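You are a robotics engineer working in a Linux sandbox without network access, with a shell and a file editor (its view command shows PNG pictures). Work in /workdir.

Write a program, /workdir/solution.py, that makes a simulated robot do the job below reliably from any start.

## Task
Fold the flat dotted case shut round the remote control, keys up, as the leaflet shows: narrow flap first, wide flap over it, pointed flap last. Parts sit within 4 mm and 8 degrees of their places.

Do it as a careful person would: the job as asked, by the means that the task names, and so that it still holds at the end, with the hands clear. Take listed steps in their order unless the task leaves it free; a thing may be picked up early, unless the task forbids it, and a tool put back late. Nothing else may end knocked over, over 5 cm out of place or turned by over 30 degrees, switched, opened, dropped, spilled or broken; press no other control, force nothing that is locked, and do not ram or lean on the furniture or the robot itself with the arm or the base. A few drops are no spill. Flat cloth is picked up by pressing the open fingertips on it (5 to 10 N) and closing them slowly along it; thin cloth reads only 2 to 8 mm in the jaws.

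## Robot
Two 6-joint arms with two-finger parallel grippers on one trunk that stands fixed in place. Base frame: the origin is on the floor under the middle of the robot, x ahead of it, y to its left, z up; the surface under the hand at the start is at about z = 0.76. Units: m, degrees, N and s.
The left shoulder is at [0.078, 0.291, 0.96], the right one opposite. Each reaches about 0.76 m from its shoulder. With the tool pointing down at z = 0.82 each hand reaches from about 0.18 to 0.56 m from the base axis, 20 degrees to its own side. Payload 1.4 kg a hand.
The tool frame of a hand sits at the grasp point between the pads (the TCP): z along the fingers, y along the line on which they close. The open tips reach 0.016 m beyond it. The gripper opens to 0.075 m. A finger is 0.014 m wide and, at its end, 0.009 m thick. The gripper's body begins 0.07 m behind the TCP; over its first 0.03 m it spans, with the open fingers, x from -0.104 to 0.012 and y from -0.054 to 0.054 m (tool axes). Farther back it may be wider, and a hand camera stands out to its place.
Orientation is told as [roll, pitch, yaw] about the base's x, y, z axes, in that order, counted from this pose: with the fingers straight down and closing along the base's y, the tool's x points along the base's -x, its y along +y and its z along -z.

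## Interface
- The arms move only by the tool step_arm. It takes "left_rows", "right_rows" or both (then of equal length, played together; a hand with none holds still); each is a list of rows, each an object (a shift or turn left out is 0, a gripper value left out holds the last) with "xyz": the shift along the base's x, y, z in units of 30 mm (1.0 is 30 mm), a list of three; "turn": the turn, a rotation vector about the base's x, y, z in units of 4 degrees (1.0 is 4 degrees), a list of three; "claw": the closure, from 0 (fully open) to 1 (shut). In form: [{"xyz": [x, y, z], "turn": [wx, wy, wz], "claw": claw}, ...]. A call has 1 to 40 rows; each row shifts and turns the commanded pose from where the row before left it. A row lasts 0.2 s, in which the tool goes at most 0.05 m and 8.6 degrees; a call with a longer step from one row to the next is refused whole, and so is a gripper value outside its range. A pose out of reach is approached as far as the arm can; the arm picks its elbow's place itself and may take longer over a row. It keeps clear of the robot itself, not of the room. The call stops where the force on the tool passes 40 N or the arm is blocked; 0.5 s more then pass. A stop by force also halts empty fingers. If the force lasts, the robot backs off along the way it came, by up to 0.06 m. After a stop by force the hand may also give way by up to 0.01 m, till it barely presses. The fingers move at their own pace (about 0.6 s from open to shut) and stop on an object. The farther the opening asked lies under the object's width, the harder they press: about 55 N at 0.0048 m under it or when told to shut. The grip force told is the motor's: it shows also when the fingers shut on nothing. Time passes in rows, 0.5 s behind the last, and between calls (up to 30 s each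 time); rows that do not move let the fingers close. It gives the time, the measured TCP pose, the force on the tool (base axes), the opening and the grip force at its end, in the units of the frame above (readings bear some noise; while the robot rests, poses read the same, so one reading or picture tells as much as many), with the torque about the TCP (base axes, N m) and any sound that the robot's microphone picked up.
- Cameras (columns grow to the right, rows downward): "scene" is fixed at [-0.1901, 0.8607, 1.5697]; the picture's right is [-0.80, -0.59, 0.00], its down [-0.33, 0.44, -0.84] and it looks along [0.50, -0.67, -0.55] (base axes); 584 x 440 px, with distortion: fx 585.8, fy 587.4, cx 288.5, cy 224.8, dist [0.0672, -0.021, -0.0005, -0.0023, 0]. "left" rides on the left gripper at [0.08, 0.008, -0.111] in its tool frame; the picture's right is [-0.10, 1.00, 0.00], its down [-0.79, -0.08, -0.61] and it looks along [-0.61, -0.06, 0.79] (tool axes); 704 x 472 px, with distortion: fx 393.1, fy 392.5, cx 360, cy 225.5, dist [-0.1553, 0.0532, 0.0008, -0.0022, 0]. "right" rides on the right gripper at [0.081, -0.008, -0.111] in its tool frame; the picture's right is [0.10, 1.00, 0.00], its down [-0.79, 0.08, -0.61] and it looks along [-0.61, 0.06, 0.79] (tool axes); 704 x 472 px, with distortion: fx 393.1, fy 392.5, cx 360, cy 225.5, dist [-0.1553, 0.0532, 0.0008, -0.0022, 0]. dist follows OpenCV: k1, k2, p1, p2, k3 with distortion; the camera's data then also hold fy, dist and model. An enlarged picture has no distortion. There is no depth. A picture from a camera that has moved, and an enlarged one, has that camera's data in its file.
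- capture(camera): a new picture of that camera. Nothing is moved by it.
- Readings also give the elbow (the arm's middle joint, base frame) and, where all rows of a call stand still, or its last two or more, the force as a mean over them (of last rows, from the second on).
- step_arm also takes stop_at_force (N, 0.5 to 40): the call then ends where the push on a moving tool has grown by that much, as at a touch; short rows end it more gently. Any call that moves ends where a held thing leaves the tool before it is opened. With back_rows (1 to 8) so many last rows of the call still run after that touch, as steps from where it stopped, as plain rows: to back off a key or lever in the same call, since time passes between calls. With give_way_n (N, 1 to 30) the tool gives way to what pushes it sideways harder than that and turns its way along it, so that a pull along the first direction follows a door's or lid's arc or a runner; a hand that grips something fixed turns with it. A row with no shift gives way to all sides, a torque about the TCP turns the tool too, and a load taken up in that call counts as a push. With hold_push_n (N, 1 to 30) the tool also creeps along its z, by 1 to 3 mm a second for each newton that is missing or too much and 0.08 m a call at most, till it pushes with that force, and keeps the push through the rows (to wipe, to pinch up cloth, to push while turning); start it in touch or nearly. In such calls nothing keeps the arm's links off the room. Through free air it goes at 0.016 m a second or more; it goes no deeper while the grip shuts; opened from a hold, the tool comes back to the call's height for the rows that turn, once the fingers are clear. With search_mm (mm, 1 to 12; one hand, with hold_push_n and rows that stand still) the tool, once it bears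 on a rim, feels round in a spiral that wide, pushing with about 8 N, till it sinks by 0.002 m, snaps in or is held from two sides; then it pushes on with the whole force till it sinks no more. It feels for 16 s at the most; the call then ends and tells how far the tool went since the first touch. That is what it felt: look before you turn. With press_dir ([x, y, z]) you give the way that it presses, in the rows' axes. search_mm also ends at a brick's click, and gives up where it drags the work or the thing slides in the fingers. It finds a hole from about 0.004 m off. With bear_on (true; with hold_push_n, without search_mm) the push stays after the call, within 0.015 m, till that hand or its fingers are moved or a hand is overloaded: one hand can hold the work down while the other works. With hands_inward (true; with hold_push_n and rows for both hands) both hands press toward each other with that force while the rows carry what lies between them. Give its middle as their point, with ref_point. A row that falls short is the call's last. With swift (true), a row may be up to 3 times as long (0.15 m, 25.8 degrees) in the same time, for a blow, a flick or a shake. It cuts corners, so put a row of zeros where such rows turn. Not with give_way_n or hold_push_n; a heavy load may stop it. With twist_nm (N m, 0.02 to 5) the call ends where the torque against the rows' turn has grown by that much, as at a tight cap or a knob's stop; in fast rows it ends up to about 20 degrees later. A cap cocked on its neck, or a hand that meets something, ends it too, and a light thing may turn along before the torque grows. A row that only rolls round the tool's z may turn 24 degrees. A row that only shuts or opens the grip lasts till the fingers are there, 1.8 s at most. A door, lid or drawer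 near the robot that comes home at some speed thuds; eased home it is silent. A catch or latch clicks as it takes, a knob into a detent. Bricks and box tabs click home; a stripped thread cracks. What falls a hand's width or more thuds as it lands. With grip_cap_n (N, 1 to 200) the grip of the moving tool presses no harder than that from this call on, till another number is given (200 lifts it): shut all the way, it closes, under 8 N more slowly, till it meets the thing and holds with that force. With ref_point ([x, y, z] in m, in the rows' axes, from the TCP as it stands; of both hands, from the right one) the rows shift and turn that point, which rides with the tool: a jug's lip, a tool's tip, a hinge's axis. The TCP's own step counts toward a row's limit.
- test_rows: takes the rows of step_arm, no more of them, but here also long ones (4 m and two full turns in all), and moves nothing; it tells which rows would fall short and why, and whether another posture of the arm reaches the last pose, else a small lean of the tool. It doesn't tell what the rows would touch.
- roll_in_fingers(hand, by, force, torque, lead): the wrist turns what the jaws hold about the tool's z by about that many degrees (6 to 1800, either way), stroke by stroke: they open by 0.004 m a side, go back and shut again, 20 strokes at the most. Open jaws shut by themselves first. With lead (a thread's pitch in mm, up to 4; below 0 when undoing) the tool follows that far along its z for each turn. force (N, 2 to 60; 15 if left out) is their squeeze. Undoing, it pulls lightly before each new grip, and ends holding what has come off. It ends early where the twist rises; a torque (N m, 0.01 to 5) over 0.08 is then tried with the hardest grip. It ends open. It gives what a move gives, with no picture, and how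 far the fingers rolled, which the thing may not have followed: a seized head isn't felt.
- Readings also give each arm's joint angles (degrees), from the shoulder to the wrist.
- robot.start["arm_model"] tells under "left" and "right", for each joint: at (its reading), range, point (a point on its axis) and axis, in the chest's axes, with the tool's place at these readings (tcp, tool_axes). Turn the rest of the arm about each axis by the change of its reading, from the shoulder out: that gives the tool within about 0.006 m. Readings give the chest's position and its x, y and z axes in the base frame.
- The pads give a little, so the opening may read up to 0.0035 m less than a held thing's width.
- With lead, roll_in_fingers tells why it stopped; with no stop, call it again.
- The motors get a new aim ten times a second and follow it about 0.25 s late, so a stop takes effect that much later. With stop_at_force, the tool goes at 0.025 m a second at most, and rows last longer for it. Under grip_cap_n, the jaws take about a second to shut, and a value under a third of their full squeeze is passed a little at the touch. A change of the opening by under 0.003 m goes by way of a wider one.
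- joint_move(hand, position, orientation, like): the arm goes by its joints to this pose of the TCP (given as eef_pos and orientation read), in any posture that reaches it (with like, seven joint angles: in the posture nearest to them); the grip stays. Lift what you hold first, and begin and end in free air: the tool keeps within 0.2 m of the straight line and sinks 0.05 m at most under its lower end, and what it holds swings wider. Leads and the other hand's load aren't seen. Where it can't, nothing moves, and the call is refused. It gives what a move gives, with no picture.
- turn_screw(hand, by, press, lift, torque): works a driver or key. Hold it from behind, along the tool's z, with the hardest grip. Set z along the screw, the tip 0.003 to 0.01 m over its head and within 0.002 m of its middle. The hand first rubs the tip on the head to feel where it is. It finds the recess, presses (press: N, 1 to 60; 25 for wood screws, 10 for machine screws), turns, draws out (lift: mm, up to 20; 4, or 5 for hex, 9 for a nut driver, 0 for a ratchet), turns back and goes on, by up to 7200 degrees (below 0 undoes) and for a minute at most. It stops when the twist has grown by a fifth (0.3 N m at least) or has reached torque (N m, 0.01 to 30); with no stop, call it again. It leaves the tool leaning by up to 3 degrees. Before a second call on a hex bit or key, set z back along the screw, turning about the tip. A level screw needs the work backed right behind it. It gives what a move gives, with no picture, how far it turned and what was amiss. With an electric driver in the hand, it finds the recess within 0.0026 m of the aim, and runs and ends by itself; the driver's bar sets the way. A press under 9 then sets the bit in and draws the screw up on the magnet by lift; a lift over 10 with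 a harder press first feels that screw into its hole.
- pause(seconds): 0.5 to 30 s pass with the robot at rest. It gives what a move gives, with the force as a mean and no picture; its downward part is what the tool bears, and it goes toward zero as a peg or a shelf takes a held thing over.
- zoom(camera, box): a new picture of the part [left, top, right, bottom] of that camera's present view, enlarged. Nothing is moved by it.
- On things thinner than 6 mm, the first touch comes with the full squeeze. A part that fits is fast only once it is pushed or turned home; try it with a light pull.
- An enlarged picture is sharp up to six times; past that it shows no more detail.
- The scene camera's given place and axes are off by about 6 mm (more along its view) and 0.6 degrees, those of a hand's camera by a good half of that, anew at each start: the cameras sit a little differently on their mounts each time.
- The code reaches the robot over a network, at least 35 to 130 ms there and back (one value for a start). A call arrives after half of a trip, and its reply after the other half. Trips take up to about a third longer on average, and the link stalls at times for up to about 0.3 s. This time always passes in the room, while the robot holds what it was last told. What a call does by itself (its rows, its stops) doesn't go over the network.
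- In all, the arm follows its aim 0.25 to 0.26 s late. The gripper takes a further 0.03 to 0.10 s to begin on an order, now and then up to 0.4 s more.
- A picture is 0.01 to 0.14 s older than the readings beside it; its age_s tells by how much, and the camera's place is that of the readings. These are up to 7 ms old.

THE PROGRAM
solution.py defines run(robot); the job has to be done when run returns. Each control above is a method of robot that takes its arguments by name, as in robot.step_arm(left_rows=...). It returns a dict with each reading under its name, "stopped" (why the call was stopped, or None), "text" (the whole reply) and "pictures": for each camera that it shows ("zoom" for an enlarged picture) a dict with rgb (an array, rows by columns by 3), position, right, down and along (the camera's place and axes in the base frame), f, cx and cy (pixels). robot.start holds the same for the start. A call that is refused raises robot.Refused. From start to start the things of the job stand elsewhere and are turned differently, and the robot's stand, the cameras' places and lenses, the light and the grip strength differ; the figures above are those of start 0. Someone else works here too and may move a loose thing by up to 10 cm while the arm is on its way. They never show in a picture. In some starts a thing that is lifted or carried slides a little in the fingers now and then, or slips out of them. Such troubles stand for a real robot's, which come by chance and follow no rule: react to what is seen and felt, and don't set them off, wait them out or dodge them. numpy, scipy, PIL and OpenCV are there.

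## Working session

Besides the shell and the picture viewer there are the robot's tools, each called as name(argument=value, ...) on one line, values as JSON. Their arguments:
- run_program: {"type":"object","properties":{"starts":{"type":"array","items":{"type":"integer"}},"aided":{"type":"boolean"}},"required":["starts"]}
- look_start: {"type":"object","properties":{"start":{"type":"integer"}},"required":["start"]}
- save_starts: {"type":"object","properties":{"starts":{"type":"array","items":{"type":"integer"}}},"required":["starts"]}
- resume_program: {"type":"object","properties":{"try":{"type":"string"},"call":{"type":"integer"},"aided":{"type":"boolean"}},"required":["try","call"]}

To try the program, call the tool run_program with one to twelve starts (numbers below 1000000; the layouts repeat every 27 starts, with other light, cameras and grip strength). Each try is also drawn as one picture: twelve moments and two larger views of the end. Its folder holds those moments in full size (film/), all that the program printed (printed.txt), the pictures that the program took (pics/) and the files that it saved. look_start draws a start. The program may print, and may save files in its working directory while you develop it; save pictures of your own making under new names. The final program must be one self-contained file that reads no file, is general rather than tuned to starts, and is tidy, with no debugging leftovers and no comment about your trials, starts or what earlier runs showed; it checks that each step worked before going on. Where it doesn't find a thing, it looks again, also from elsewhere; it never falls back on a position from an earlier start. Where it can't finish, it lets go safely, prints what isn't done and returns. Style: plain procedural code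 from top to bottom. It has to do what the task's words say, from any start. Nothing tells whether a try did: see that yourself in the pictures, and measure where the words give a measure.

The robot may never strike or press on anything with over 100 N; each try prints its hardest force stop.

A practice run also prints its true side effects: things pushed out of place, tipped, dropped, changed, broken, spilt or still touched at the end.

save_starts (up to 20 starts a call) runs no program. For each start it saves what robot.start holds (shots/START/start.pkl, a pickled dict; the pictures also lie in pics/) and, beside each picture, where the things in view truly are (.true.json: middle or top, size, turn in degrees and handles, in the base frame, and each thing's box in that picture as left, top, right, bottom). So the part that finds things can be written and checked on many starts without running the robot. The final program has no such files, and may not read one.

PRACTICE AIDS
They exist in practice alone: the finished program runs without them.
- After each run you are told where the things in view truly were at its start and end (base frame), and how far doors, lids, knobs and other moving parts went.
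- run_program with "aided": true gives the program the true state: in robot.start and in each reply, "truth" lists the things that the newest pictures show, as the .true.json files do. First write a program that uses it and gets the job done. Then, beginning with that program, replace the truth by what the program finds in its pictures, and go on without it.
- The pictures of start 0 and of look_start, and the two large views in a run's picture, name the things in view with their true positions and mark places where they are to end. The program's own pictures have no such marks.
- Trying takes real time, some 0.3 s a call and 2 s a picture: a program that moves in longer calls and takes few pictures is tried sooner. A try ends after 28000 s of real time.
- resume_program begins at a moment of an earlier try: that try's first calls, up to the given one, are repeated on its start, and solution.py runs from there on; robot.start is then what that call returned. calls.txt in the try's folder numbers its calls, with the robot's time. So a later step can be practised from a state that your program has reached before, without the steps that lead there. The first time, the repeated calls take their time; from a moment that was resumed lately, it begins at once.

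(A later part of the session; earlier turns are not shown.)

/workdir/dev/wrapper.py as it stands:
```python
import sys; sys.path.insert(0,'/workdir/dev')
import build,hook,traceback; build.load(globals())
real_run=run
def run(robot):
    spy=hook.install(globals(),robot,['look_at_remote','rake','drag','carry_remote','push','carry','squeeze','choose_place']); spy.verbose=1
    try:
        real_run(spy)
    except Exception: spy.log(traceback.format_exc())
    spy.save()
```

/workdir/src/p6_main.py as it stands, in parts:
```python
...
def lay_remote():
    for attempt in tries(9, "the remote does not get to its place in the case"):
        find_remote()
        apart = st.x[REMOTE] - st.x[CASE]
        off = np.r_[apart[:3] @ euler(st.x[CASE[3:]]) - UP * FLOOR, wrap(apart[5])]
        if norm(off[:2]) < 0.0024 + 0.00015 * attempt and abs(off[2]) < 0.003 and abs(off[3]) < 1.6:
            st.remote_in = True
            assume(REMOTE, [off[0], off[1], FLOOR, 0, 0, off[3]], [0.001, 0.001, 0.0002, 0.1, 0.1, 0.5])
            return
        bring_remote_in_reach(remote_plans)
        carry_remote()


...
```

```bash
cd /workdir; dev/S 042; cat dev/S
```

```text
042_start123 #290 955s ?r choos drag CR:-3,3,4,-1 CR:-2,1,4,-1 pNF:8/66 cNF:49/60 pWF:-0/68 cWF:72/17 pWS:87/20 pNS:87/60 pNF:87/97 pWF:92/89 sq:90/94/91/89 pSE:68 pSE:91 pPF:0/71 cPF:60/38 pHE:91/39 pPF:91/90
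   END T 90 94 91 90 90 91 90 c 411,65,762,-143,t0 r -2,1,4,0,t0 | E 88 94 88 90 91 89 91 c 409,56,216 r -1.9,0.2,3.1,-0.9
042_start124 #325 960s ?r rake choos drag CR:1,-2,4,0 pNF:10/64 cNF:46/60 pWF:-0/72 cWF:67/21 pWS:86/21 pNS:81/61 pNS:82/61 pNS:87/61 pNF:88/94 pWF:89/90 sq:89/94/90/90 pSE:61 pSE:91 pPF:14/58 cPF:53/56 pHE:91/56 pPF:90/90
   END T 89 95 90 90 91 90 90 c 377,-16,762,55,t0 r 2,1,4,0,t0 | E 89 93 91 89 89 89 90 c 379,-12,415 r 2.2,-0.1,3.0,0.2
042_start125 #294 984s rake rake choos drag ?r CR:-2,-1,4,0 pNF:8/65 cNF:54/56 pWF:21/54 cWF:71/17 pWS:85/21 pNS:83/56 pNS:89/56 pNF:89/95 pWF:90/90 sq:90/94/90/90 pSE:54 pSE:91 pPF:2/72 cPF:57/51 pHE:90/51 pPF:91/90
   END T 90 94 90 90 91 91 90 c 388,-108,762,42,t0 r -2,-1,4,1,t0 | E 91 92 90 90 90 91 90 c 374,-102,44 r -1.7,-0.8,3.0,0.5
042_start126 #322 973s choos drag drag CR:-1,1,4,1 pNF:5/71 cNF:54/54 pWF:0/75 cWF:75/12 pWS:84/17 pNS:91/54 pNF:91/92 pWF:89/90 sq:91/92/89/90 pSE:32 pSE:62 pSE:91 pPF:0/74 cPF:54/55 pHE:91/55 pPF:91/89
   END T 91 92 90 91 90 91 89 c 425,43,762,-147,t0 r 0,0,4,1,t0 | E 91 91 87 92 90 91 88 c 426,35,212 r -0.9,1.1,3.2,0.1
042_start127 #364 1133s ?l choos drag [#58 ! stopped in row 7 (right hand): the held thing left the tool; the commanded pose is now the measured one ] CR:1,-15,4,0 CR:2,1,4,0 pNF:0/61 cNF:52/55 pWF:-0/55 pWF:0/76 cWF:67/20 pWS:83/20 pWS:83/20 pWS:83/20 pWS:84/20 pNS:83/56 pNS:89/56 pNF:89/86 pWF:90/90 sq:90/90/90/90 pSE:69 pSE:91 pPF:0/74 cPF:60/49 pHE:91/49 pPF:91/90
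   END T 90 91 90 90 91 91 90 c 434,40,762,-138,t0 r 3,2,4,-1,t0 | E 90 88 87 91 91 91 89 c 425,35,221 r 1.5,1.9,3.0,-0.1
042_start128 #283 832s ?r choos drag CR:2,-1,4,1 pNF:13/62 cNF:50/58 pWF:8/66 cWF:78/10 pWS:87/10 pNS:85/59 pNF:85/92 pWF:103/76 sq:92/92/91/90 pSE:70 pSE:91 pPF:7/69 cPF:52/48 pHE:91/48 pPF:91/90
   END T 92 92 91 90 91 91 90 c 411,55,762,133,t0 r 1,0,4,1,t0 | E 91 90 91 89 90 91 89 c 405,49,132 r 0.7,-0.5,3.1,0.3
#!/usr/bin/env python3
# one-paragraph summary per run: dev/S prefix
import sys,glob,re
for d in sorted(glob.glob('/workdir/runs/'+sys.argv[1]+'*'),key=lambda d:int(d.split('start')[1])):
    try: L=open(d+'/log.txt').read().split('\n')
    except: continue
    out=[]; T=None; E=None; t=''; cur=None; nF=0
    idx={'narrow side':(0,1),'narrow flap':(0,1),'wide side':(2,3),'wide flap':(2,3),'short end':(4,),'head end':(5,6),'pointed flap':(5,6)}
    def close():
        if cur is None: return
        a=(T or E or '').split()
        if cur[0] in('push','carry'): out.append(cur[0][0]+''.join(w[0] for w in cur[1].split()).upper()+':'+'/'.join(a[1+i] for i in idx[cur[1]]))
        elif cur[0]=='squeeze': out.append('sq:'+'/'.join(a[1:5]))
        elif cur[0]=='carry_remote': out.append('CR:'+(a[11] if len(a)>11 else '?').replace(',t0',''))
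        elif cur[0]!='look_at_remote': out.append(cur[0][:5])
    for l in L:
        m=re.search(r'\bT( -?[\dna]+){7} c \S+ r \S+',l)
        if m: T=m.group(0)
        m=re.search(r'\bE( -?\d+){7} c \S+( r \S+)?',l)
        if m: E=m.group(0)
        if ' False ' in l: out.append('?'+l.split()[1][0])
        m=re.match(r'#(\d+) t(\d+) > (\w+) ?([a-z]+ [a-z]+)?',l)
        if m: close(); cur=(m.group(3),m.group(4)); t=f'#{m.group(1)} {m.group(2)}s'
        if l.startswith('PRINT') and 'is shut' not in l or ' ! ' in l or 'Error' in l: out.append('['+l.strip()[:110]+']')
    close(); print(d[14:],t,' '.join(out)); print('   END',T,'|',E)
```

```bash
cd /workdir; cat src/p3_motion.py; sed -n 1,400p src/p4_plan.py
```

```text
# ---------------------------------------------------------------- moving

def start_up(robot):
    st.robot, st.reply = robot, robot.start
    st.x, st.P = np.zeros(len(STEP)), np.eye(len(STEP))
    st.present, st.remote_in, st.holding, st.glimpse, st.seen_by, st.arm = [], False, None, None, None, {}
    st.bare, st.free = np.zeros(MAP.shape[:2], bool), np.zeros(MAP.shape[:2], np.float32)
    st.taken = depth_in(SEWING_SIDE)
    assume(CREASES, 13.5, [4, 1.5, 4, 1.5, 1.5, 2, 1.5])
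    assume(MOUNT["scene"], 0, [0.005, 0.005, 0.009, 0.5, 0.5, 0.5])
    for hand in SIDE:
        assume(MOUNT[hand], 0, [0.0022, 0.0022, 0.004, 0.25, 0.25, 0.25])
        assume(OFFSET[hand], 0, [1.8, 2.2, 2.2, 2.8, 1.8, 2.0])
        assume(SAG[hand], [0, 0.03, 0.03, 0.6, 0.4, 0], [0.01, 0.08, 0.08, 0.35, 0.6, 0.3])
        st.arm[hand] = SimpleNamespace(way=np.zeros(6), finger_fits=0, command=tool_read(hand))


def joints_now(hand):
    q = read_joints(hand, st.reply)
    return q + joint_error(hand, q, st.x)


def tool_now(hand):
    return forward(hand, joints_now(hand))


def tool_read(hand):
    return forward(hand, read_joints(hand, st.reply))


def opening_now(hand):
    return st.reply[hand + "_grip_width"]


def play_rows(hand, rows, **options):
    """Send the rows. False where the arm stopped short of their end."""
    for first in range(0, len(rows), 40):
        st.reply = st.robot.step_arm(**{hand + "_rows": rows[first:first + 40]}, **options)
        if st.reply["stopped"] or "out of reach" in st.reply["text"]:
            st.arm[hand].command = tool_read(hand)
            return False
    return True


def rows_to(hand, q):
    """Rows that take the commanded pose to these joint readings."""
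    arm = st.arm[hand]
    p, R = forward(hand, q)
    shift, turn = p - arm.command[0], spin_between(arm.command[1], R)
    n = int(max(norm(shift) / 0.045, norm(turn) / 8)) + 1
    arm.command = p, R
    return [{"xyz": list(shift / n / 0.03), "turn": list(turn / n / 4)} for _ in range(n)]


def reading_for(hand, q):
    return q - joint_error(hand, q - joint_error(hand, q, st.x), st.x)


def follow(hand, path, opening=None):
    """Run through these true joint angles, leading each joint by its friction in the way that it turns."""
    arm, rows, before = st.arm[hand], [], read_joints(hand, st.reply)
    for q in path:
        q = reading_for(hand, q)
        way = np.where(abs(q - before) > 0.02, np.sign(q - before), arm.way)
        if ((way != arm.way) & (abs(q - before) > 0.12)).any() and len(path) > 1:
            rows += rows_to(hand, before + way * JOINT_PLAY)
        rows += rows_to(hand, q + way * JOINT_PLAY)
        arm.way, before = way, q
    if opening is not None:
        rows[0]["claw"] = claw_for(opening)
    return play_rows(hand, rows + [{}])


def between(start, end, step, turn):
    vector = spin_between(start[1], end[1])
    n = int(max(norm(end[0] - start[0]) / step, norm(vector) / turn)) + 1
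    return [(start[0] + (end[0] - start[0]) * k / n, spin(vector * k / n) @ start[1]) for k in range(1, n + 1)]


def glide(hand, poses, step=0.012, turn=5):
    """Move the tool through these poses on straight lines."""
    poses = [tool_now(hand)] + list(poses)
    path = [inverse(hand, *pose) for a, b in zip(poses, poses[1:]) for pose in between(a, b, step, turn)]
    if any(q is None for q in path):
        raise Trouble("a move is out of reach")
    return follow(hand, path)


def nudge(hand, pose):
    """A small step of the fingertips to the pose that also makes up for what they are off by. The shoulder
    sticks most, so it is left at rest where the wrist is bent enough to stand in for it."""
    arm, q = st.arm[hand], joints_now(hand)
    p, R, points, axes = chain(hand, q)
    tip = p + R[:, 2] * TIP
    effect = np.vstack([np.radians(np.cross(axes, tip - points)).T, axes.T * 0.0006])
    effect[:, 1] *= abs(q[3] + 14) < 25
    wish = np.r_[pose[0] + pose[1][:, 2] * TIP - tip, spin_between(R, pose[1]) * 0.0006]
    turn = 0.9 * np.linalg.solve(effect.T @ effect + 1e-7 * np.eye(6), effect.T @ wish)
    read = read_joints(hand, st.reply)
    command = np.clip(read_command(hand), read - JOINT_PLAY - 0.45, read + JOINT_PLAY + 0.45) + turn
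    command[1] = read[1] + turn[1] + JOINT_PLAY[1] * np.clip(turn[1] / 0.15, -1, 1)
    arm.way = np.where(abs(turn) > 0.05, np.sign(turn), arm.way)
    play_rows(hand, rows_to(hand, command) + [{}])


def read_command(hand):
    q = inverse(hand, *st.arm[hand].command)
    return read_joints(hand, st.reply) if q is None else q


def settle(hand, pose, within=0.0013):
    for _ in range(5):
        if norm(tool_now(hand)[0] - pose[0]) > within:
            nudge(hand, pose)


def claw_for(opening):
    return float(np.clip(1 - opening / MAX_OPENING, 0, 1))


def set_jaws(hand, opening, force=200):
    play_rows(hand, [{"claw": claw_for(opening)}] * (5 if force < 200 else 2), grip_cap_n=force)


def swing(hand, q, opening):
    """Go to these joint angles on a straight line in joint space, and learn from where the tool ends up."""
    arm, start = st.arm[hand], joints_now(hand)
    n = int(max(abs(q - start).max() / 7, norm(forward(hand, q)[0] - forward(hand, start)[0]) / 0.035)) + 1
    if not follow(hand, [start + (q - start) * k / n for k in range(1, n + 1)], opening):
        raise Trouble("the %s arm was stopped on its way" % hand)
    meant, got = forward(hand, reading_for(hand, q)), tool_read(hand)
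    shift, turn = got[0] - meant[0], spin_between(meant[1], got[1])
    gain = 1 if norm(shift) > 0.02 or norm(turn) > 4 else 0.1
    arm.command = arm.command[0] + gain * shift, spin(gain * turn) @ arm.command[1]


# ---------------------------------------------------------------- keeping clear

HAND_BALLS = np.array([*product(np.linspace(-0.1, 0.008, 4), np.linspace(-0.05, 0.05, 4), (-0.074, -0.096), [0.004]),
                       (0.088, 0, -0.121, 0.03), (0.05, 0, -0.105, 0.015),
                       (-0.044, 0, -0.13, 0.04), (-0.044, 0, -0.166, 0.045)])
FINGER_BALLS = np.array([(x, y, z, 0.001)
                         for z, thick in zip(np.linspace(0.015, -0.069, 8), (6, 7, 8, 10, 14, 19, 24, 28))
                         for x in np.linspace(0.005, 0.7 * z - 0.018, 3) for y in (0.001, thick / 1000)])
SHUT_FINGERS = np.vstack([FINGER_BALLS[:, :3], FINGER_BALLS[:, :3] * [1, -1, 1]])
BODY = slice(2 * len(FINGER_BALLS), None)
CHEST_X = 0.15
AMPLE_TURN = np.array([15, 15, 25, 15, 15, 15])
PARKED = np.array([-15, -35, 98, 78, 90, 0.0])
LOW_THINGS, TALL_THINGS, TALL_INSET = 0.066, 0.32, 0.05


def other(hand):
    return "left" if hand == "right" else "right"


def arm_balls(hand, q, opening):
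    """Centres and radii of balls that cover the fingers, the hand and the forearm, in that order."""
    p, R, joints, _ = chain(hand, q)
    fingers = FINGER_BALLS + [0, opening / 2, 0, 0]
    balls = np.vstack([fingers, fingers * [1, -1, 1, 1], HAND_BALLS])
    forearm = joints[3] + np.arange(5)[:, None] / 4 * (joints[2] - joints[3])
    return np.vstack([p + balls[:, :3] @ R.T, forearm]), np.r_[balls[:, 3], [0.045] * 5]


PARKED_BALLS = {hand: [values[BODY] for values in arm_balls(hand, PARKED, MAX_OPENING)] for hand in SIDE}


def gap_to(parts, poses, centres, radii=0.0):
    gaps = [((centres - poses[part][1]) @ poses[part][0] @ SOLIDS[part].planes[:, :3].T
             + SOLIDS[part].planes[:, 3]).max(1) for part in parts]
    return (np.min(gaps, 0) - radii).min() if gaps else 1.0


def clearance(hand, centres, radii, poses):
    """The least gap to the table, the other arm, the leaflet, the sewing things and the bounds of the work area.
    The fingers may meet the table."""
    x, y, z = (centres - UP * TABLE_Z).T
    idle, idle_radii = PARKED_BALLS[other(hand)]
    inside = on_map(st.taken, centres)
    return min((z - radii)[BODY].min(),
               (norm(centres[BODY, None] - idle, axis=2) - radii[BODY, None] - idle_radii).min() - 0.02,
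               gap_to([LEAFLET_BODY], poses, centres, radii) - 0.01,
               (np.maximum(-inside, z - LOW_THINGS) - radii)[BODY].min(),
               (np.maximum(TALL_INSET - inside, z - TALL_THINGS) - radii).min(),
               y.min() - WORK_RIGHT + 0.02, (WORK_CORNER - x + y).min() + 0.02)


def Plan(hand, poses, opening=MAX_OPENING, cost=0.0, avoid=(), margin=0.002, **more):
    return SimpleNamespace(hand=hand, poses=poses, opening=opening, cost=cost, avoid=avoid, margin=margin, **more)


def ease(plan, solids, needed=0.0):
    """How comfortably the arm takes the poses of a plan: 1 is ample, under 0 is impossible."""
    least, path = 1.0, []
    for pose in plan.poses[:2] + plan.poses[:1:-1]:
        path.append(inverse(plan.hand, *pose))
        if path[-1] is None:
            return -9.0
        read = path[-1] - st.x[OFFSET[plan.hand]]
        least = min(least, *(read - JOINT_LOW - 6) / AMPLE_TURN, *(JOINT_HIGH - read - 6) / 15)
        if least < needed:
            return least
    for q in path:
        centres, radii = arm_balls(plan.hand, q, plan.opening)
        least = min(least, clearance(plan.hand, centres, radii, solids) / 0.02,
                    ((centres[:, 0] - radii)[:-5].min() - CHEST_X) / 0.02,
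                    (gap_to(plan.avoid, solids, centres, radii) - plan.margin) / 0.008)
        if least < needed:
            break
    return least


def best_plan(plans, cost_a_degree=0.0025):
    """The plan that is comfortable, cheap and near, or None."""
    solids, best, now = frames(st.x), None, {hand: joints_now(hand) for hand in SIDE}
    plans = list(plans)
    for plan in plans:
        q = inverse(plan.hand, *plan.poses[0])
        plan.cost += 9 if q is None else abs(q - now[plan.hand]).max() * cost_a_degree
    for plan in sorted(plans, key=lambda plan: plan.cost):
        if best and 1 - plan.cost <= best.worth:
            break
        plan.ease = ease(plan, solids, max(0, best.worth + plan.cost) if best else 0)
        plan.worth = plan.ease - plan.cost
        if plan.ease > 0 and (not best or plan.worth > best.worth):
            best = plan
    return best


def raised(q, by):
    by = np.clip(q[1] + 10, 0, by)
    return np.clip(q + np.array([0, -by, 0.3 * by, 0.7 * by, 0, 0]), JOINT_LOW + 4, JOINT_HIGH - 10)


def route_to(hand, goal, opening):
    """Joint angles to pass through on the way to the goal: the directest route that keeps clear, or the clearest."""
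    start, solids = joints_now(hand), frames(st.x)
    things = [part for part in st.present if part != LEAFLET_BODY]

    def gap(q):
        both = [arm_balls(hand, q, width) for width in (opening, opening_now(hand))]
        return min(min(clearance(hand, *balls, solids), gap_to(things, solids, *balls), balls[0][:, 2].min() - TABLE_Z)
                   for balls in both)

    ends = [(gap(q) - 0.003, q) for q in (start, goal)]

    def shortfall(route):
        path = [q for a, b in zip([start] + route, route) for q in np.linspace(a, b, 3 + int(abs(b - a).max() / 5))]
        wanted = lambda q: min(0.025, *(near + abs(q - end).max() * 0.0005 for near, end in ends))
        return max(0, *(wanted(q) - gap(q) for q in path))

    routes = [[goal]] + [[raised(start, by), raised(goal, by), goal] for by in (10, 20)]
    routes += [[raised(start, 15), np.r_[q[0], PARKED[1:4], q[4:]], raised(goal, 15), goal] for q in (start, goal)]
    return next((route for route in routes if shortfall(route) == 0), None) or min(routes, key=shortfall)


def go_to(hand, goal, opening):
    for q in route_to(hand, goal, opening):
        swing(hand, q, opening)


def park(hand):
    if abs(joints_now(hand) - PARKED).max() > 6:
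        go_to(hand, PARKED, MAX_OPENING)


def clear_hands():
    for hand in SIDE:
        park(hand)


def travel(hand, pose, opening):
    """Bring the hand to a pose in free air, the other hand being out of the way."""
    park(other(hand))
    go_to(hand, inverse(hand, *pose), opening)


def lifted(pose, height):
    return pose[0] + UP * height, pose[1]


def summit(x):
    return outline_of(PANELS, x)[:, 2].max()


def above(pose, height):
    """The pose raised until the fingertips are well over that height."""
    return lifted(pose, max(0.0, height + 0.02 + TIP - pose[0][2]))


# ---------------------------------------------------------------- looking

CAMERA_AT = np.array([0.08, 0, -0.111])
SEARCH_SPOTS = [(0.53, -0.18), (0.45, -0.28), (0.62, -0.1), (0.42, -0.05), (0.45, 0.15)]


def view(hands, target, distance=0.27, unlike=(), facing=0 * UP):
    """Bring the target into a hand's camera just above the fingertips: along the crease of a panel that faces that way,
    and from another side than in the poses to be unlike."""
    plans, lowest = [], summit(st.x) + 0.035
    for scale, yaw, pitch, roll in product((1, 1.2), range(-180, 180, 20), (0, -20, -35), (0, -25, 25)):
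        R = euler([roll, pitch, yaw]) @ DOWNWARD
        sight = R @ [-0.44, 0, 0.898]
        p = target - R @ CAMERA_AT - distance * scale * sight
        cost = (1.5 * (1 + R[2, 2]) + scale + 1.5 * abs(sight @ facing + 0.15) + max(0, sight @ facing)
                + sum(max(0, np.trace(R.T @ pose[1]) - 2) for pose in unlike))
        if p[2] > lowest:
            plans += [Plan(hand, [(p, R)], cost=cost, avoid=[LEAFLET_BODY], margin=0.04) for hand in hands]
    plan = best_plan(plans)
    if not plan:
        raise Trouble("no hand can get a view")
    travel(plan.hand, plan.poses[0], MAX_OPENING)
    return plan


def take_picture(name):
    data = st.robot.capture(camera=name)["pictures"][name]
    pic = picture_from(name, data, st.reply)
    if name in SIDE:
        doubt(OFFSET[name], [0.03, 0.03, 0.04, 0.08, 0.08, 0.08])
        if pic.opening > 0.07 and st.arm[name].finger_fits < 3:
            st.arm[name].finger_fits += fit_fingers(pic)
            pic = picture_from(name, data, st.reply)
    return pic


def case_middle():
    return st.x[CASE[:3]] + UP * 0.015


def remote_place():
    R, at = frames(st.x)[REMOTE_BODY]
    return np.array([at[0], at[1], heading(R[:, 0])])


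def remote_shows():
    return bool(st.remote_in and elevation(NARROW_FLAP) < 140)


def match_case(pic):
    """Update the estimate of the case. True if it was seen, False if it is not there, None if out of sight."""
    parts, clues = PANELS + [REMOTE_BODY] * remote_shows(), colour_clues(pic)
    best = fit(pic, parts, st.x)
    if clues is None or best.seen.sum() < 25:
        return None
    flaws = lambda result: np.add(misfit(pic, clues, result.x), 0.3 * (1 - result.share))
    starts = [refolded(pic, clues, best.x)]
    starts += [changed(k, max(0, best.x[k] - 15), best.x) for k in CREASES if spread(k) > 6]
    if best.share < 0.85:
        starts.append(slid(pic, clues, st.x))
    if flaws(best)[0] > 0.12:
        yaws = st.x[CASE[5]] + np.arange(-48, 49, 4)
        places = [changed(CASE[PLANAR], place) for place in sweep(pic, case_layers(pic), st.x[CASE], 0.14, yaws, 0.005)]
        shifted = slid(pic, clues, min(places, key=lambda x: misfit(pic, clues, x)[1]))
        starts += [shifted, refolded(pic, clues, shifted), refolded(pic, clues, st.x)]
    rivals = [fit(pic, parts, x) for x in starts if (abs(x - best.x) / STEP).max() > 50]
    best = min([best] + rivals, key=lambda result: flaws(result)[1] + 0.025 * min(1, surprise(result.x)))
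    if best.share < 0.55 or best.share < 0.78 and flaws(best)[0] > 0.35:
        return False
    adopt(best)
    st.seen_by = pic.name
    if not st.remote_in:
        note_free_table(pic)
    return True


def key_end(pic, x):
    """1 if the remote's red key shows where it should, -1 if it shows at the other end, else 0."""
    poses, camera = frames(x), camera_pose(pic, x)
    r, g, _ = pic.rgb.transpose(2, 0, 1)

    def redness(local):
        points = poses[REMOTE_BODY][1] + local @ poses[REMOTE_BODY][0].T
        unhidden = cast(camera[0], points - camera[0], poses, set(st.present) - {REMOTE_BODY})[1] > 1
        return sample((r - g) / (r + g + 20) * pic.clear, project(pic, camera, points)) * unhidden

    patch = np.array(list(product((-0.003, 0, 0.003), (-0.002, 0, 0.002), [0]))) + RED_KEY
    here, there = (np.sort(redness(patch * [s, s, 1]))[-3] for s in (1, -1))
    plain = np.median(redness(np.linspace(RED_KEY * [1, 0, 1], RED_KEY * [-1, 0, 1], 15)))
    return int(np.sign(here - there)) * (max(here, there) - max(plain, min(here, there)) > 0.12)


def assume_remote_lies(place, yaw, metres, degrees):
    """The remote lies about there: flat on the table, or not so surely flat on the case."""
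    assume_on_table(REMOTE, place, yaw, metres, degrees)
    if on_map(map_of(PANELS), st.x[None, REMOTE[:3]])[0]:
        assume(REMOTE[2:5], [TABLE_Z + FLOOR, 0, 0], [0.002, 3, 3])


def match_remote(pic, radius=0.16):
    """Update the estimate of the remote. True if it was seen: with its red key, or else just where it was."""
    known = st.x.copy(), st.P.copy()
    results = [fit(pic, [REMOTE_BODY], st.x)]

    def likeness(result):
        key = abs(key_end(pic, result.x))
        enough = result.share > 0.6 - 0.15 * key and result.met.sum() > 10
        return enough * result.share ** 2 * result.met.sum() * (1 + key)

    if REMOTE_BODY not in st.present or not likeness(results[0]) or results[0].share < 0.8:
        for layers in (remote_layers(pic.light), remote_layers(pic.blue)):
            for x, y, yaw in sweep(pic, layers, known[0][REMOTE], radius, np.arange(0, 180, 4), 0.005, 3):
                assume_remote_lies((x, y), yaw, 0.02, 8)
                results.append(fit(pic, [REMOTE_BODY], st.x))
        st.x, st.P = known
    best = max(results, key=likeness)
    shift = (best.x - st.x)[REMOTE]
    stayed = REMOTE_BODY in st.present and norm(shift[:2]) < 0.012 and abs(wrap(2 * shift[5])) < 16
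    st.glimpse = best.x[REMOTE[:2]] if likeness(best) else None
    end = key_end(pic, best.x) * (best.met.sum() > 26) or stayed * (1 if abs(wrap(shift[5])) < 90 else -1)
    if likeness(best) and end:
        adopt(best)
        st.present = sorted({*st.present, REMOTE_BODY})
        if end < 0:
            assume(REMOTE, st.x[REMOTE] * [1, 1, 1, -1, -1, 1] + [0, 0, 0, 0, 0, 180], spread(REMOTE) * 2)
    return bool(likeness(best) and end)


def match_leaflet(pic):
    """Update the estimate of the leaflet. True if it was seen."""
    doubt(LEAFLET[PLANAR], [0.015, 0.015, 1])
    starts = [changed(LEAFLET[:2], st.x[LEAFLET[:2]] + way) for way in product((0, -0.018, 0.018), repeat=2)]
    best = max((fit(pic, [LEAFLET_BODY], x) for x in starts), key=lambda result: result.share * result.met.sum())
    seen = best.share > 0.7 and best.met.sum() > 21
    if seen:
        assume_on_table(LEAFLET, best.x[LEAFLET], best.x[LEAFLET[5]], 0.003, 1)
    return seen


def find_on_table(pic, thing, parts, layers, yaws, cell):
    """Search the whole work area of a picture for a thing. Gives the share of its edges that were found."""
    results = []
    for x, y, yaw in sweep(pic, layers, (0.55, 0.05), 0.32, yaws, cell):
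        assume_on_table(thing, (x, y), yaw, 0.02, 5)
        results.append(fit(pic, parts, st.x))
    best = results[0] if thing is LEAFLET else max(results, key=lambda result: result.share * result.met.sum())
    adopt(best)
    return best.share


def find_case(pic):
    find_on_table(pic, CASE, PANELS, case_layers(pic), np.arange(0, 360, 6), 0.007)


def look_at_case(hands, distance=0.27, unlike=(), panel=BASE):
    """Look at the case and that panel of it, from farther off and from other sides if need be.
    Gives the pose that it was seen from."""
    tried, found = list(unlike), True
    for attempt in range(5):
        if attempt == 3:
            clear_hands()
            find_case(take_picture("scene"))
        facing = 0 * UP if panel == BASE else outward(panel)
        target = case_middle() + 0.04 * facing * abs(facing @ outward(HEAD_END))
        farther = 0 if found else 0.05 * min(attempt, 2)
        plan = view(hands if attempt < 2 else SIDE, target, distance + farther, tried, facing)
        found = match_case(take_picture(plan.hand))
        if found and (panel == BASE or attempt > 1 or spread(crease(panel)) < 4):
            return plan.poses[0]
        tried.append(plan.poses[0])
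    raise Trouble("the case is not to be seen")


def look_at_leaflet():
    """Look from close by at the leaflet's right corner, which the hands have to pass. True if it was seen."""
    R, foot = frames(st.x)[LEAFLET_BODY]
    corner, tried = foot - R[:, 1] * np.sign(R[1, 1]) * 0.19, []
    for distance in (0.34, 0.38, 0.42):
        plan = view(SIDE, corner, distance, tried)
        if match_leaflet(take_picture(plan.hand)):
            return True
        tried.append(plan.poses[0])
    return False


def look_at_remote():
    """Look where the remote is thought to be, then over the rest of the table, following up each glimpse of it."""
    spot, spots, tried = st.x[REMOTE[:2]], SEARCH_SPOTS, []
    for attempt in range(10):
        distance = 0.27 if REMOTE_BODY in st.present or st.glimpse is not None else 0.38
        plan = view(SIDE, np.r_[spot, TABLE_Z], distance, tried[-3:])
        tried.append(plan.poses[0])
        pic = take_picture(plan.hand)
        match_case(pic)
        found = match_remote(pic, 0.24)
        note_free_table(pic)
        if found:
            return True
        if st.glimpse is not None and attempt % 4 < 3:
            spot = st.glimpse
        elif attempt:
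            spots = spots[1:] + spots[:1]
            spot = spots[-1]
        if attempt:
            st.present = [part for part in st.present if part != REMOTE_BODY]
        if REMOTE_BODY not in st.present:
            assume_on_table(REMOTE, spot, 0, 0.1, 90)
    return False


def find_remote():
    if not look_at_remote():
        raise Trouble("the remote is not to be seen with its keys up")


def approach(make_plans, what, for_remote=False):
    """Go to the beginning of the best plan and look again from there, until the plan still holds after the look."""
    sure = False
    for attempt in range(6):
        plan = best_plan(make_plans(), 0.0025 * 2 ** attempt)
        if not plan:
            raise Trouble("no hand can reach to " + what)
        (p, R), (goal, axes) = tool_now(plan.hand), plan.poses[0]
        if sure and norm(p - goal) < 0.012 + 0.002 * attempt and norm(spin_between(R, axes)) < 5 + attempt:
            return plan
        travel(plan.hand, plan.poses[0], plan.opening)
        pic = take_picture(plan.hand)
        found = match_case(pic)
        case_lost = found is False and not attempt if for_remote else found is False or st.seen_by != plan.hand
        remote_lost = for_remote and not match_remote(pic)
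        if case_lost:
            look_at_case([plan.hand])
        if remote_lost:
            find_remote()
        sure = not (case_lost or remote_lost)
    raise Trouble("the plan to %s keeps changing" % what)
```

```bash
cd /workdir; for b in 038 039 040 041 042; do dev/S $b | grep END | sed 's/.* r \([-0-9,]*\),t[0-9]* | E.* r /\1  | /'; done; cat dev/hook.py | head -80; ls runs/042_start127
```

```text
0,1,4,0  | 0.3,1.9,3.3,0.2
2,-1,4,0  | 0.5,-0.3,3.0,0.1
-1,2,4,0  | -0.5,1.2,3.1,0.2
-0,-1,4,0  | 0.9,-1.0,3.1,0.4
-1,0,4,0  | -0.0,0.3,3.0,-0.2
2,-0,4,0  | 1.8,-1.2,3.1,0.1
-1,-0,4,0  | -1.6,-0.0,3.1,0.5
-1,1,4,0  | -1.0,0.7,3.2,-0.3
-2,2,4,0  | -2.5,2.5,3.0,-0.3
0,0,4,0  | -0.7,-0.6,3.1,-0.1
2,1,4,0  | 1.7,0.8,3.1,-0.3
-2,-0,4,0  | -1.0,-0.7,3.0,-0.0
-3,1,4,0  | -3.0,0.7,3.1,0.0
0,-1,4,0  | -0.3,-0.2,3.0,0.3
3,1,4,0  | 3.3,0.9,3.2,-0.0
-2,1,4,0  | -2.7,0.3,3.1,0.5
-1,-1,4,0  | -1.0,-1.1,3.3,0.8
2,1,4,1  | 0.2,1.2,3.3,0.2
0,-1,4,0  | 0.0,-0.4,3.1,-0.2
0,0,4,-1  | -0.6,-0.3,3.2,-0.0
-2,-0,4,0  | -2.8,-0.5,3.2,-0.1
-1,1,4,0  | -2.0,0.4,3.0,0.9
-2,-1,4,0  | -3.4,-0.2,3.1,0.3
-1,2,4,0  | -1.0,0.6,3.2,0.2
-2,1,4,0  | -1.9,0.2,3.1,-0.9
2,1,4,0  | 2.2,-0.1,3.0,0.2
-2,-1,4,1  | -1.7,-0.8,3.0,0.5
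0,0,4,1  | -0.9,1.1,3.2,0.1
3,2,4,-1  | 1.5,1.9,3.0,-0.1
1,0,4,1  | 0.7,-0.5,3.1,0.3
import sys,pickle,time,traceback,copy; sys.path.insert(0,'/workdir/dev')
import numpy as np, build
np.set_printoptions(precision=1,suppress=True,linewidth=200)
NAMES=['narrow side','narrow flap','wide side','wide flap','short end','head end','pointed flap']
class Spy:
    def __init__(s,r,g):
        s.r=r; s.g=g; s.start=r.start; s.Refused=r.Refused; s.n=0; s.truth={}; s.f=open('log.txt','w'); s.note(r.start); s.verbose=0; s.moves=[]; s.t0=time.time()
    def log(s,*a): print(*a,file=s.f,flush=True)
    def note(s,r):
        for t in r.get('truth',[]) or []: s.truth[t['name']]=t
    def angles(s): return np.array([s.truth.get('remote case '+n,{}).get('now',np.nan) for n in NAMES])
    def case(s):
        import data; return data.true_x(s.truth)
    def state(s):
        if 'red dotted remote case' not in s.truth: return ''
        t=s.truth['red dotted remote case']; x=s.case(); r=s.truth.get('remote control',{})
        return 'T '+' '.join(f'{a:.0f}' for a in s.angles())+f" c {x[0]*1000:.0f},{x[1]*1000:.0f},{t['centre'][2]*1000:.0f},{x[5]:.0f},t{t['tilt']} r {x[13]*1000:.0f},{x[14]*1000:.0f},{x[15]*1000:.0f},{(x[18]+90)%180-90:.0f},t{r.get('tilt')}"
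    def __getattr__(s,k):
        def call(**kw):
            r=getattr(s.r,k)(**kw); s.n+=1; s.note(r)
            ex=[l for l in r['text'].split('\n') if not l.startswith(('time_s','left_','right_','chest')) and 'joints allow' not in l and l.strip()]
            if ex and k=='step_arm' or r.get('stopped'): s.log(f'  #{s.n} !',r.get('stopped'),ex)
            if s.verbose and k=='step_arm':
                h='left' if 'left_rows' in kw else 'right'; s.log(f'  #{s.n}',h[0],len(kw[h+'_rows']),s.state(),'F',np.array(r[h+'_force']).round(),f"w {r[h+'_grip_width']*1000:.1f}")
            if k=='step_arm':
                h='left' if 'left_rows' in kw else 'right'; st=s.g['st']
                s.moves.append(dict(n=s.n,hand=h,rows=kw[h+'_rows'],q=s.g['read_joints'](h,r),F=r[h+'_force'],text=r['text'],t=r['time_s'],belief=st.arm[h].command,by=[f.name for f in traceback.extract_stack()[-5:-1]],kw={a:b for a,b in kw.items() if 'rows' not in a}))
            if k in('capture','zoom'):
                st=s.g['st']; pickle.dump(dict(name=kw['camera'],pic=list(r['pictures'].values())[0],reply={a:b for a,b in st.reply.items() if a not in('pictures','truth')},st={a:copy.deepcopy(b) for a,b in vars(st).items() if a not in('robot','reply','pics','pic')},truth=dict(s.truth)),open(f'p{s.n:03d}.pkl','wb'))
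            return r
        return call
    def est(s):
        g=s.g; st=g['st']; x=st.x; R=g['euler'](x[3:6]); Rr,at=g['frames'](x)[8]; rel=(at-x[:3])@R*1000
        out='E '+' '.join(f'{a:.0f}' for a in x[6:13])+f' c {x[0]*1000:.0f},{x[1]*1000:.0f},{x[5]:.0f}'
        if 8 in st.present: out+=f" r {rel[0]:.1f},{rel[1]:.1f},{rel[2]:.1f},{(g['heading'](Rr[:,0])-x[5]+180)%360-180:.1f}"
        return out
    def save(s,name='state'):
        pickle.dump(dict(moves=s.moves,start={h:s.g['read_joints'](h,s.start) for h in('left','right')}),open('moves.pkl','wb'))
        pickle.dump({a:b for a,b in vars(s.g['st']).items() if a not in('robot',)}|dict(truth=s.truth,reply={a:b for a,b in s.g['st'].reply.items() if a!='pictures'}),open(f'{name}.pkl','wb'))
def install(g,robot,names=()):
    spy=Spy(robot,g); seen={}
    def wrapf(n,f):
        def w(*a,**k):
            spy.log(f'#{spy.n} t{time.time()-spy.t0:.0f} > {n}',*[g['NAME'][b] if isinstance(b,int) and i==0 else b for i,b in enumerate(a) if isinstance(b,(str,int,float,np.ndarray))])
            return f(*a,**k)
        return w
    def wrapm(n,f):
        def w(pic,*a,**k):
            seen.clear(); seen['fits']=0; t0=time.time(); r=f(pic,*a,**k); res=seen.get('r'); ex=''
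            if n=='match_case':
                c=g['colour_clues'](pic); ex="mis %.2f"%g['misfit'](pic,c,g['st'].x)[0] if c else ''
            spy.log(f'#{spy.n}',n[6:],pic.name[0],r,f'{res.share:.2f} n{res.met.sum():.0f}' if res else '',ex,f"f{seen['fits']}",spy.est(),'|',spy.state())
            return r
        return w
    ad=g['adopt']; fe=g['fit_edges']
    def adopt(r): seen['r']=r; ad(r)
    def fit_edges(*a): seen['fits']=seen.get('fits',0)+1; return fe(*a)
    g['adopt']=adopt; g['fit_edges']=fit_edges
    for n in names: g[n]=wrapf(n,g[n])
    ml=g['match_leaflet']
    def match_leaflet(pic):
        a=g['st'].x[19:25].copy(); r=ml(pic); spy.log(f'#{spy.n} leaflet',pic.name[0],r,'',(g['st'].x[19:25]-a)[[0,1,5]]*[1000,1000,1]); return r
    g['match_leaflet']=match_leaflet
    for n in('match_case','match_remote'): g[n]=wrapm(n,g[n])
    gl=g['glide']
    def glide(hand,poses,*a,**k):
        r=gl(hand,poses,*a,**k)
        if spy.verbose: spy.log('     ~miss',(g['tool_now'](hand)[0]-poses[-1][0])@g['euler'](g['st'].x[3:6])*1000)
        return r
    g['glide']=glide
    nd=g['nudge']
    def nudge(hand,pose):
        nd(hand,pose); p,R=g['tool_now'](hand)
        spy.log('     ~',(p+R[:,2]*0.016-pose[0]-pose[1][:,2]*0.016)@g['euler'](g['st'].x[3:6])*1000,f"{np.linalg.norm(g['spin_between'](R,pose[1])):.1f}")
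    g['nudge']=nudge
    g['print']=lambda *a:(spy.log('PRINT',*a),print(*a))
    ap=g['approach']
    def approach(mk,what,*a,**k):
        p=ap(mk,what,*a,**k)
        spy.log(f'   plan {what}: {p.hand} ease {p.ease:.2f} cost {p.cost:.2f} q',g['inverse'](p.hand,*p.poses[1]).round()); return p
calls.txt
film
film.png
log.txt
moves.pkl
p001.pkl
p006.pkl
p008.pkl
p010.pkl
p012.pkl
p014.pkl
p017.pkl
p019.pkl
p021.pkl
p023.pkl
p025.pkl
p031.pkl
p037.pkl
p039.pkl
p048.pkl
p050.pkl
p052.pkl
p059.pkl
p069.pkl
p074.pkl
p079.pkl
p089.pkl
p091.pkl
p103.pkl
p106.pkl
p114.pkl
p116.pkl
p131.pkl
p133.pkl
p145.pkl
p147.pkl
p157.pkl
p161.pkl
p172.pkl
p174.pkl
p184.pkl
p186.pkl
p196.pkl
p198.pkl
p208.pkl
p211.pkl
p225.pkl
p227.pkl
p238.pkl
p242.pkl
p256.pkl
p260.pkl
p272.pkl
p274.pkl
p285.pkl
p289.pkl
p301.pkl
p303.pkl
p316.pkl
p319.pkl
p331.pkl
p334.pkl
p341.pkl
p347.pkl
p361.pkl
p364.pkl
p367.pkl
p379.pkl
p382.pkl
p385.pkl
pics
printed.txt
solution.py
state.pkl
```

```bash
cd /workdir; cp -r src dev/src_backup_042; sed -i 's/< 0.0024 + 0.00015 \* attempt/< 0.002 + 0.0002 * attempt/' src/p6_main.py; grep -n "0.0002 \* attempt" src/p6_main.py; cp dev/wrapper.py solution.py
```

```text
60:        if norm(off[:2]) < 0.002 + 0.0002 * attempt and abs(off[2]) < 0.003 and abs(off[3]) < 1.6:
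```

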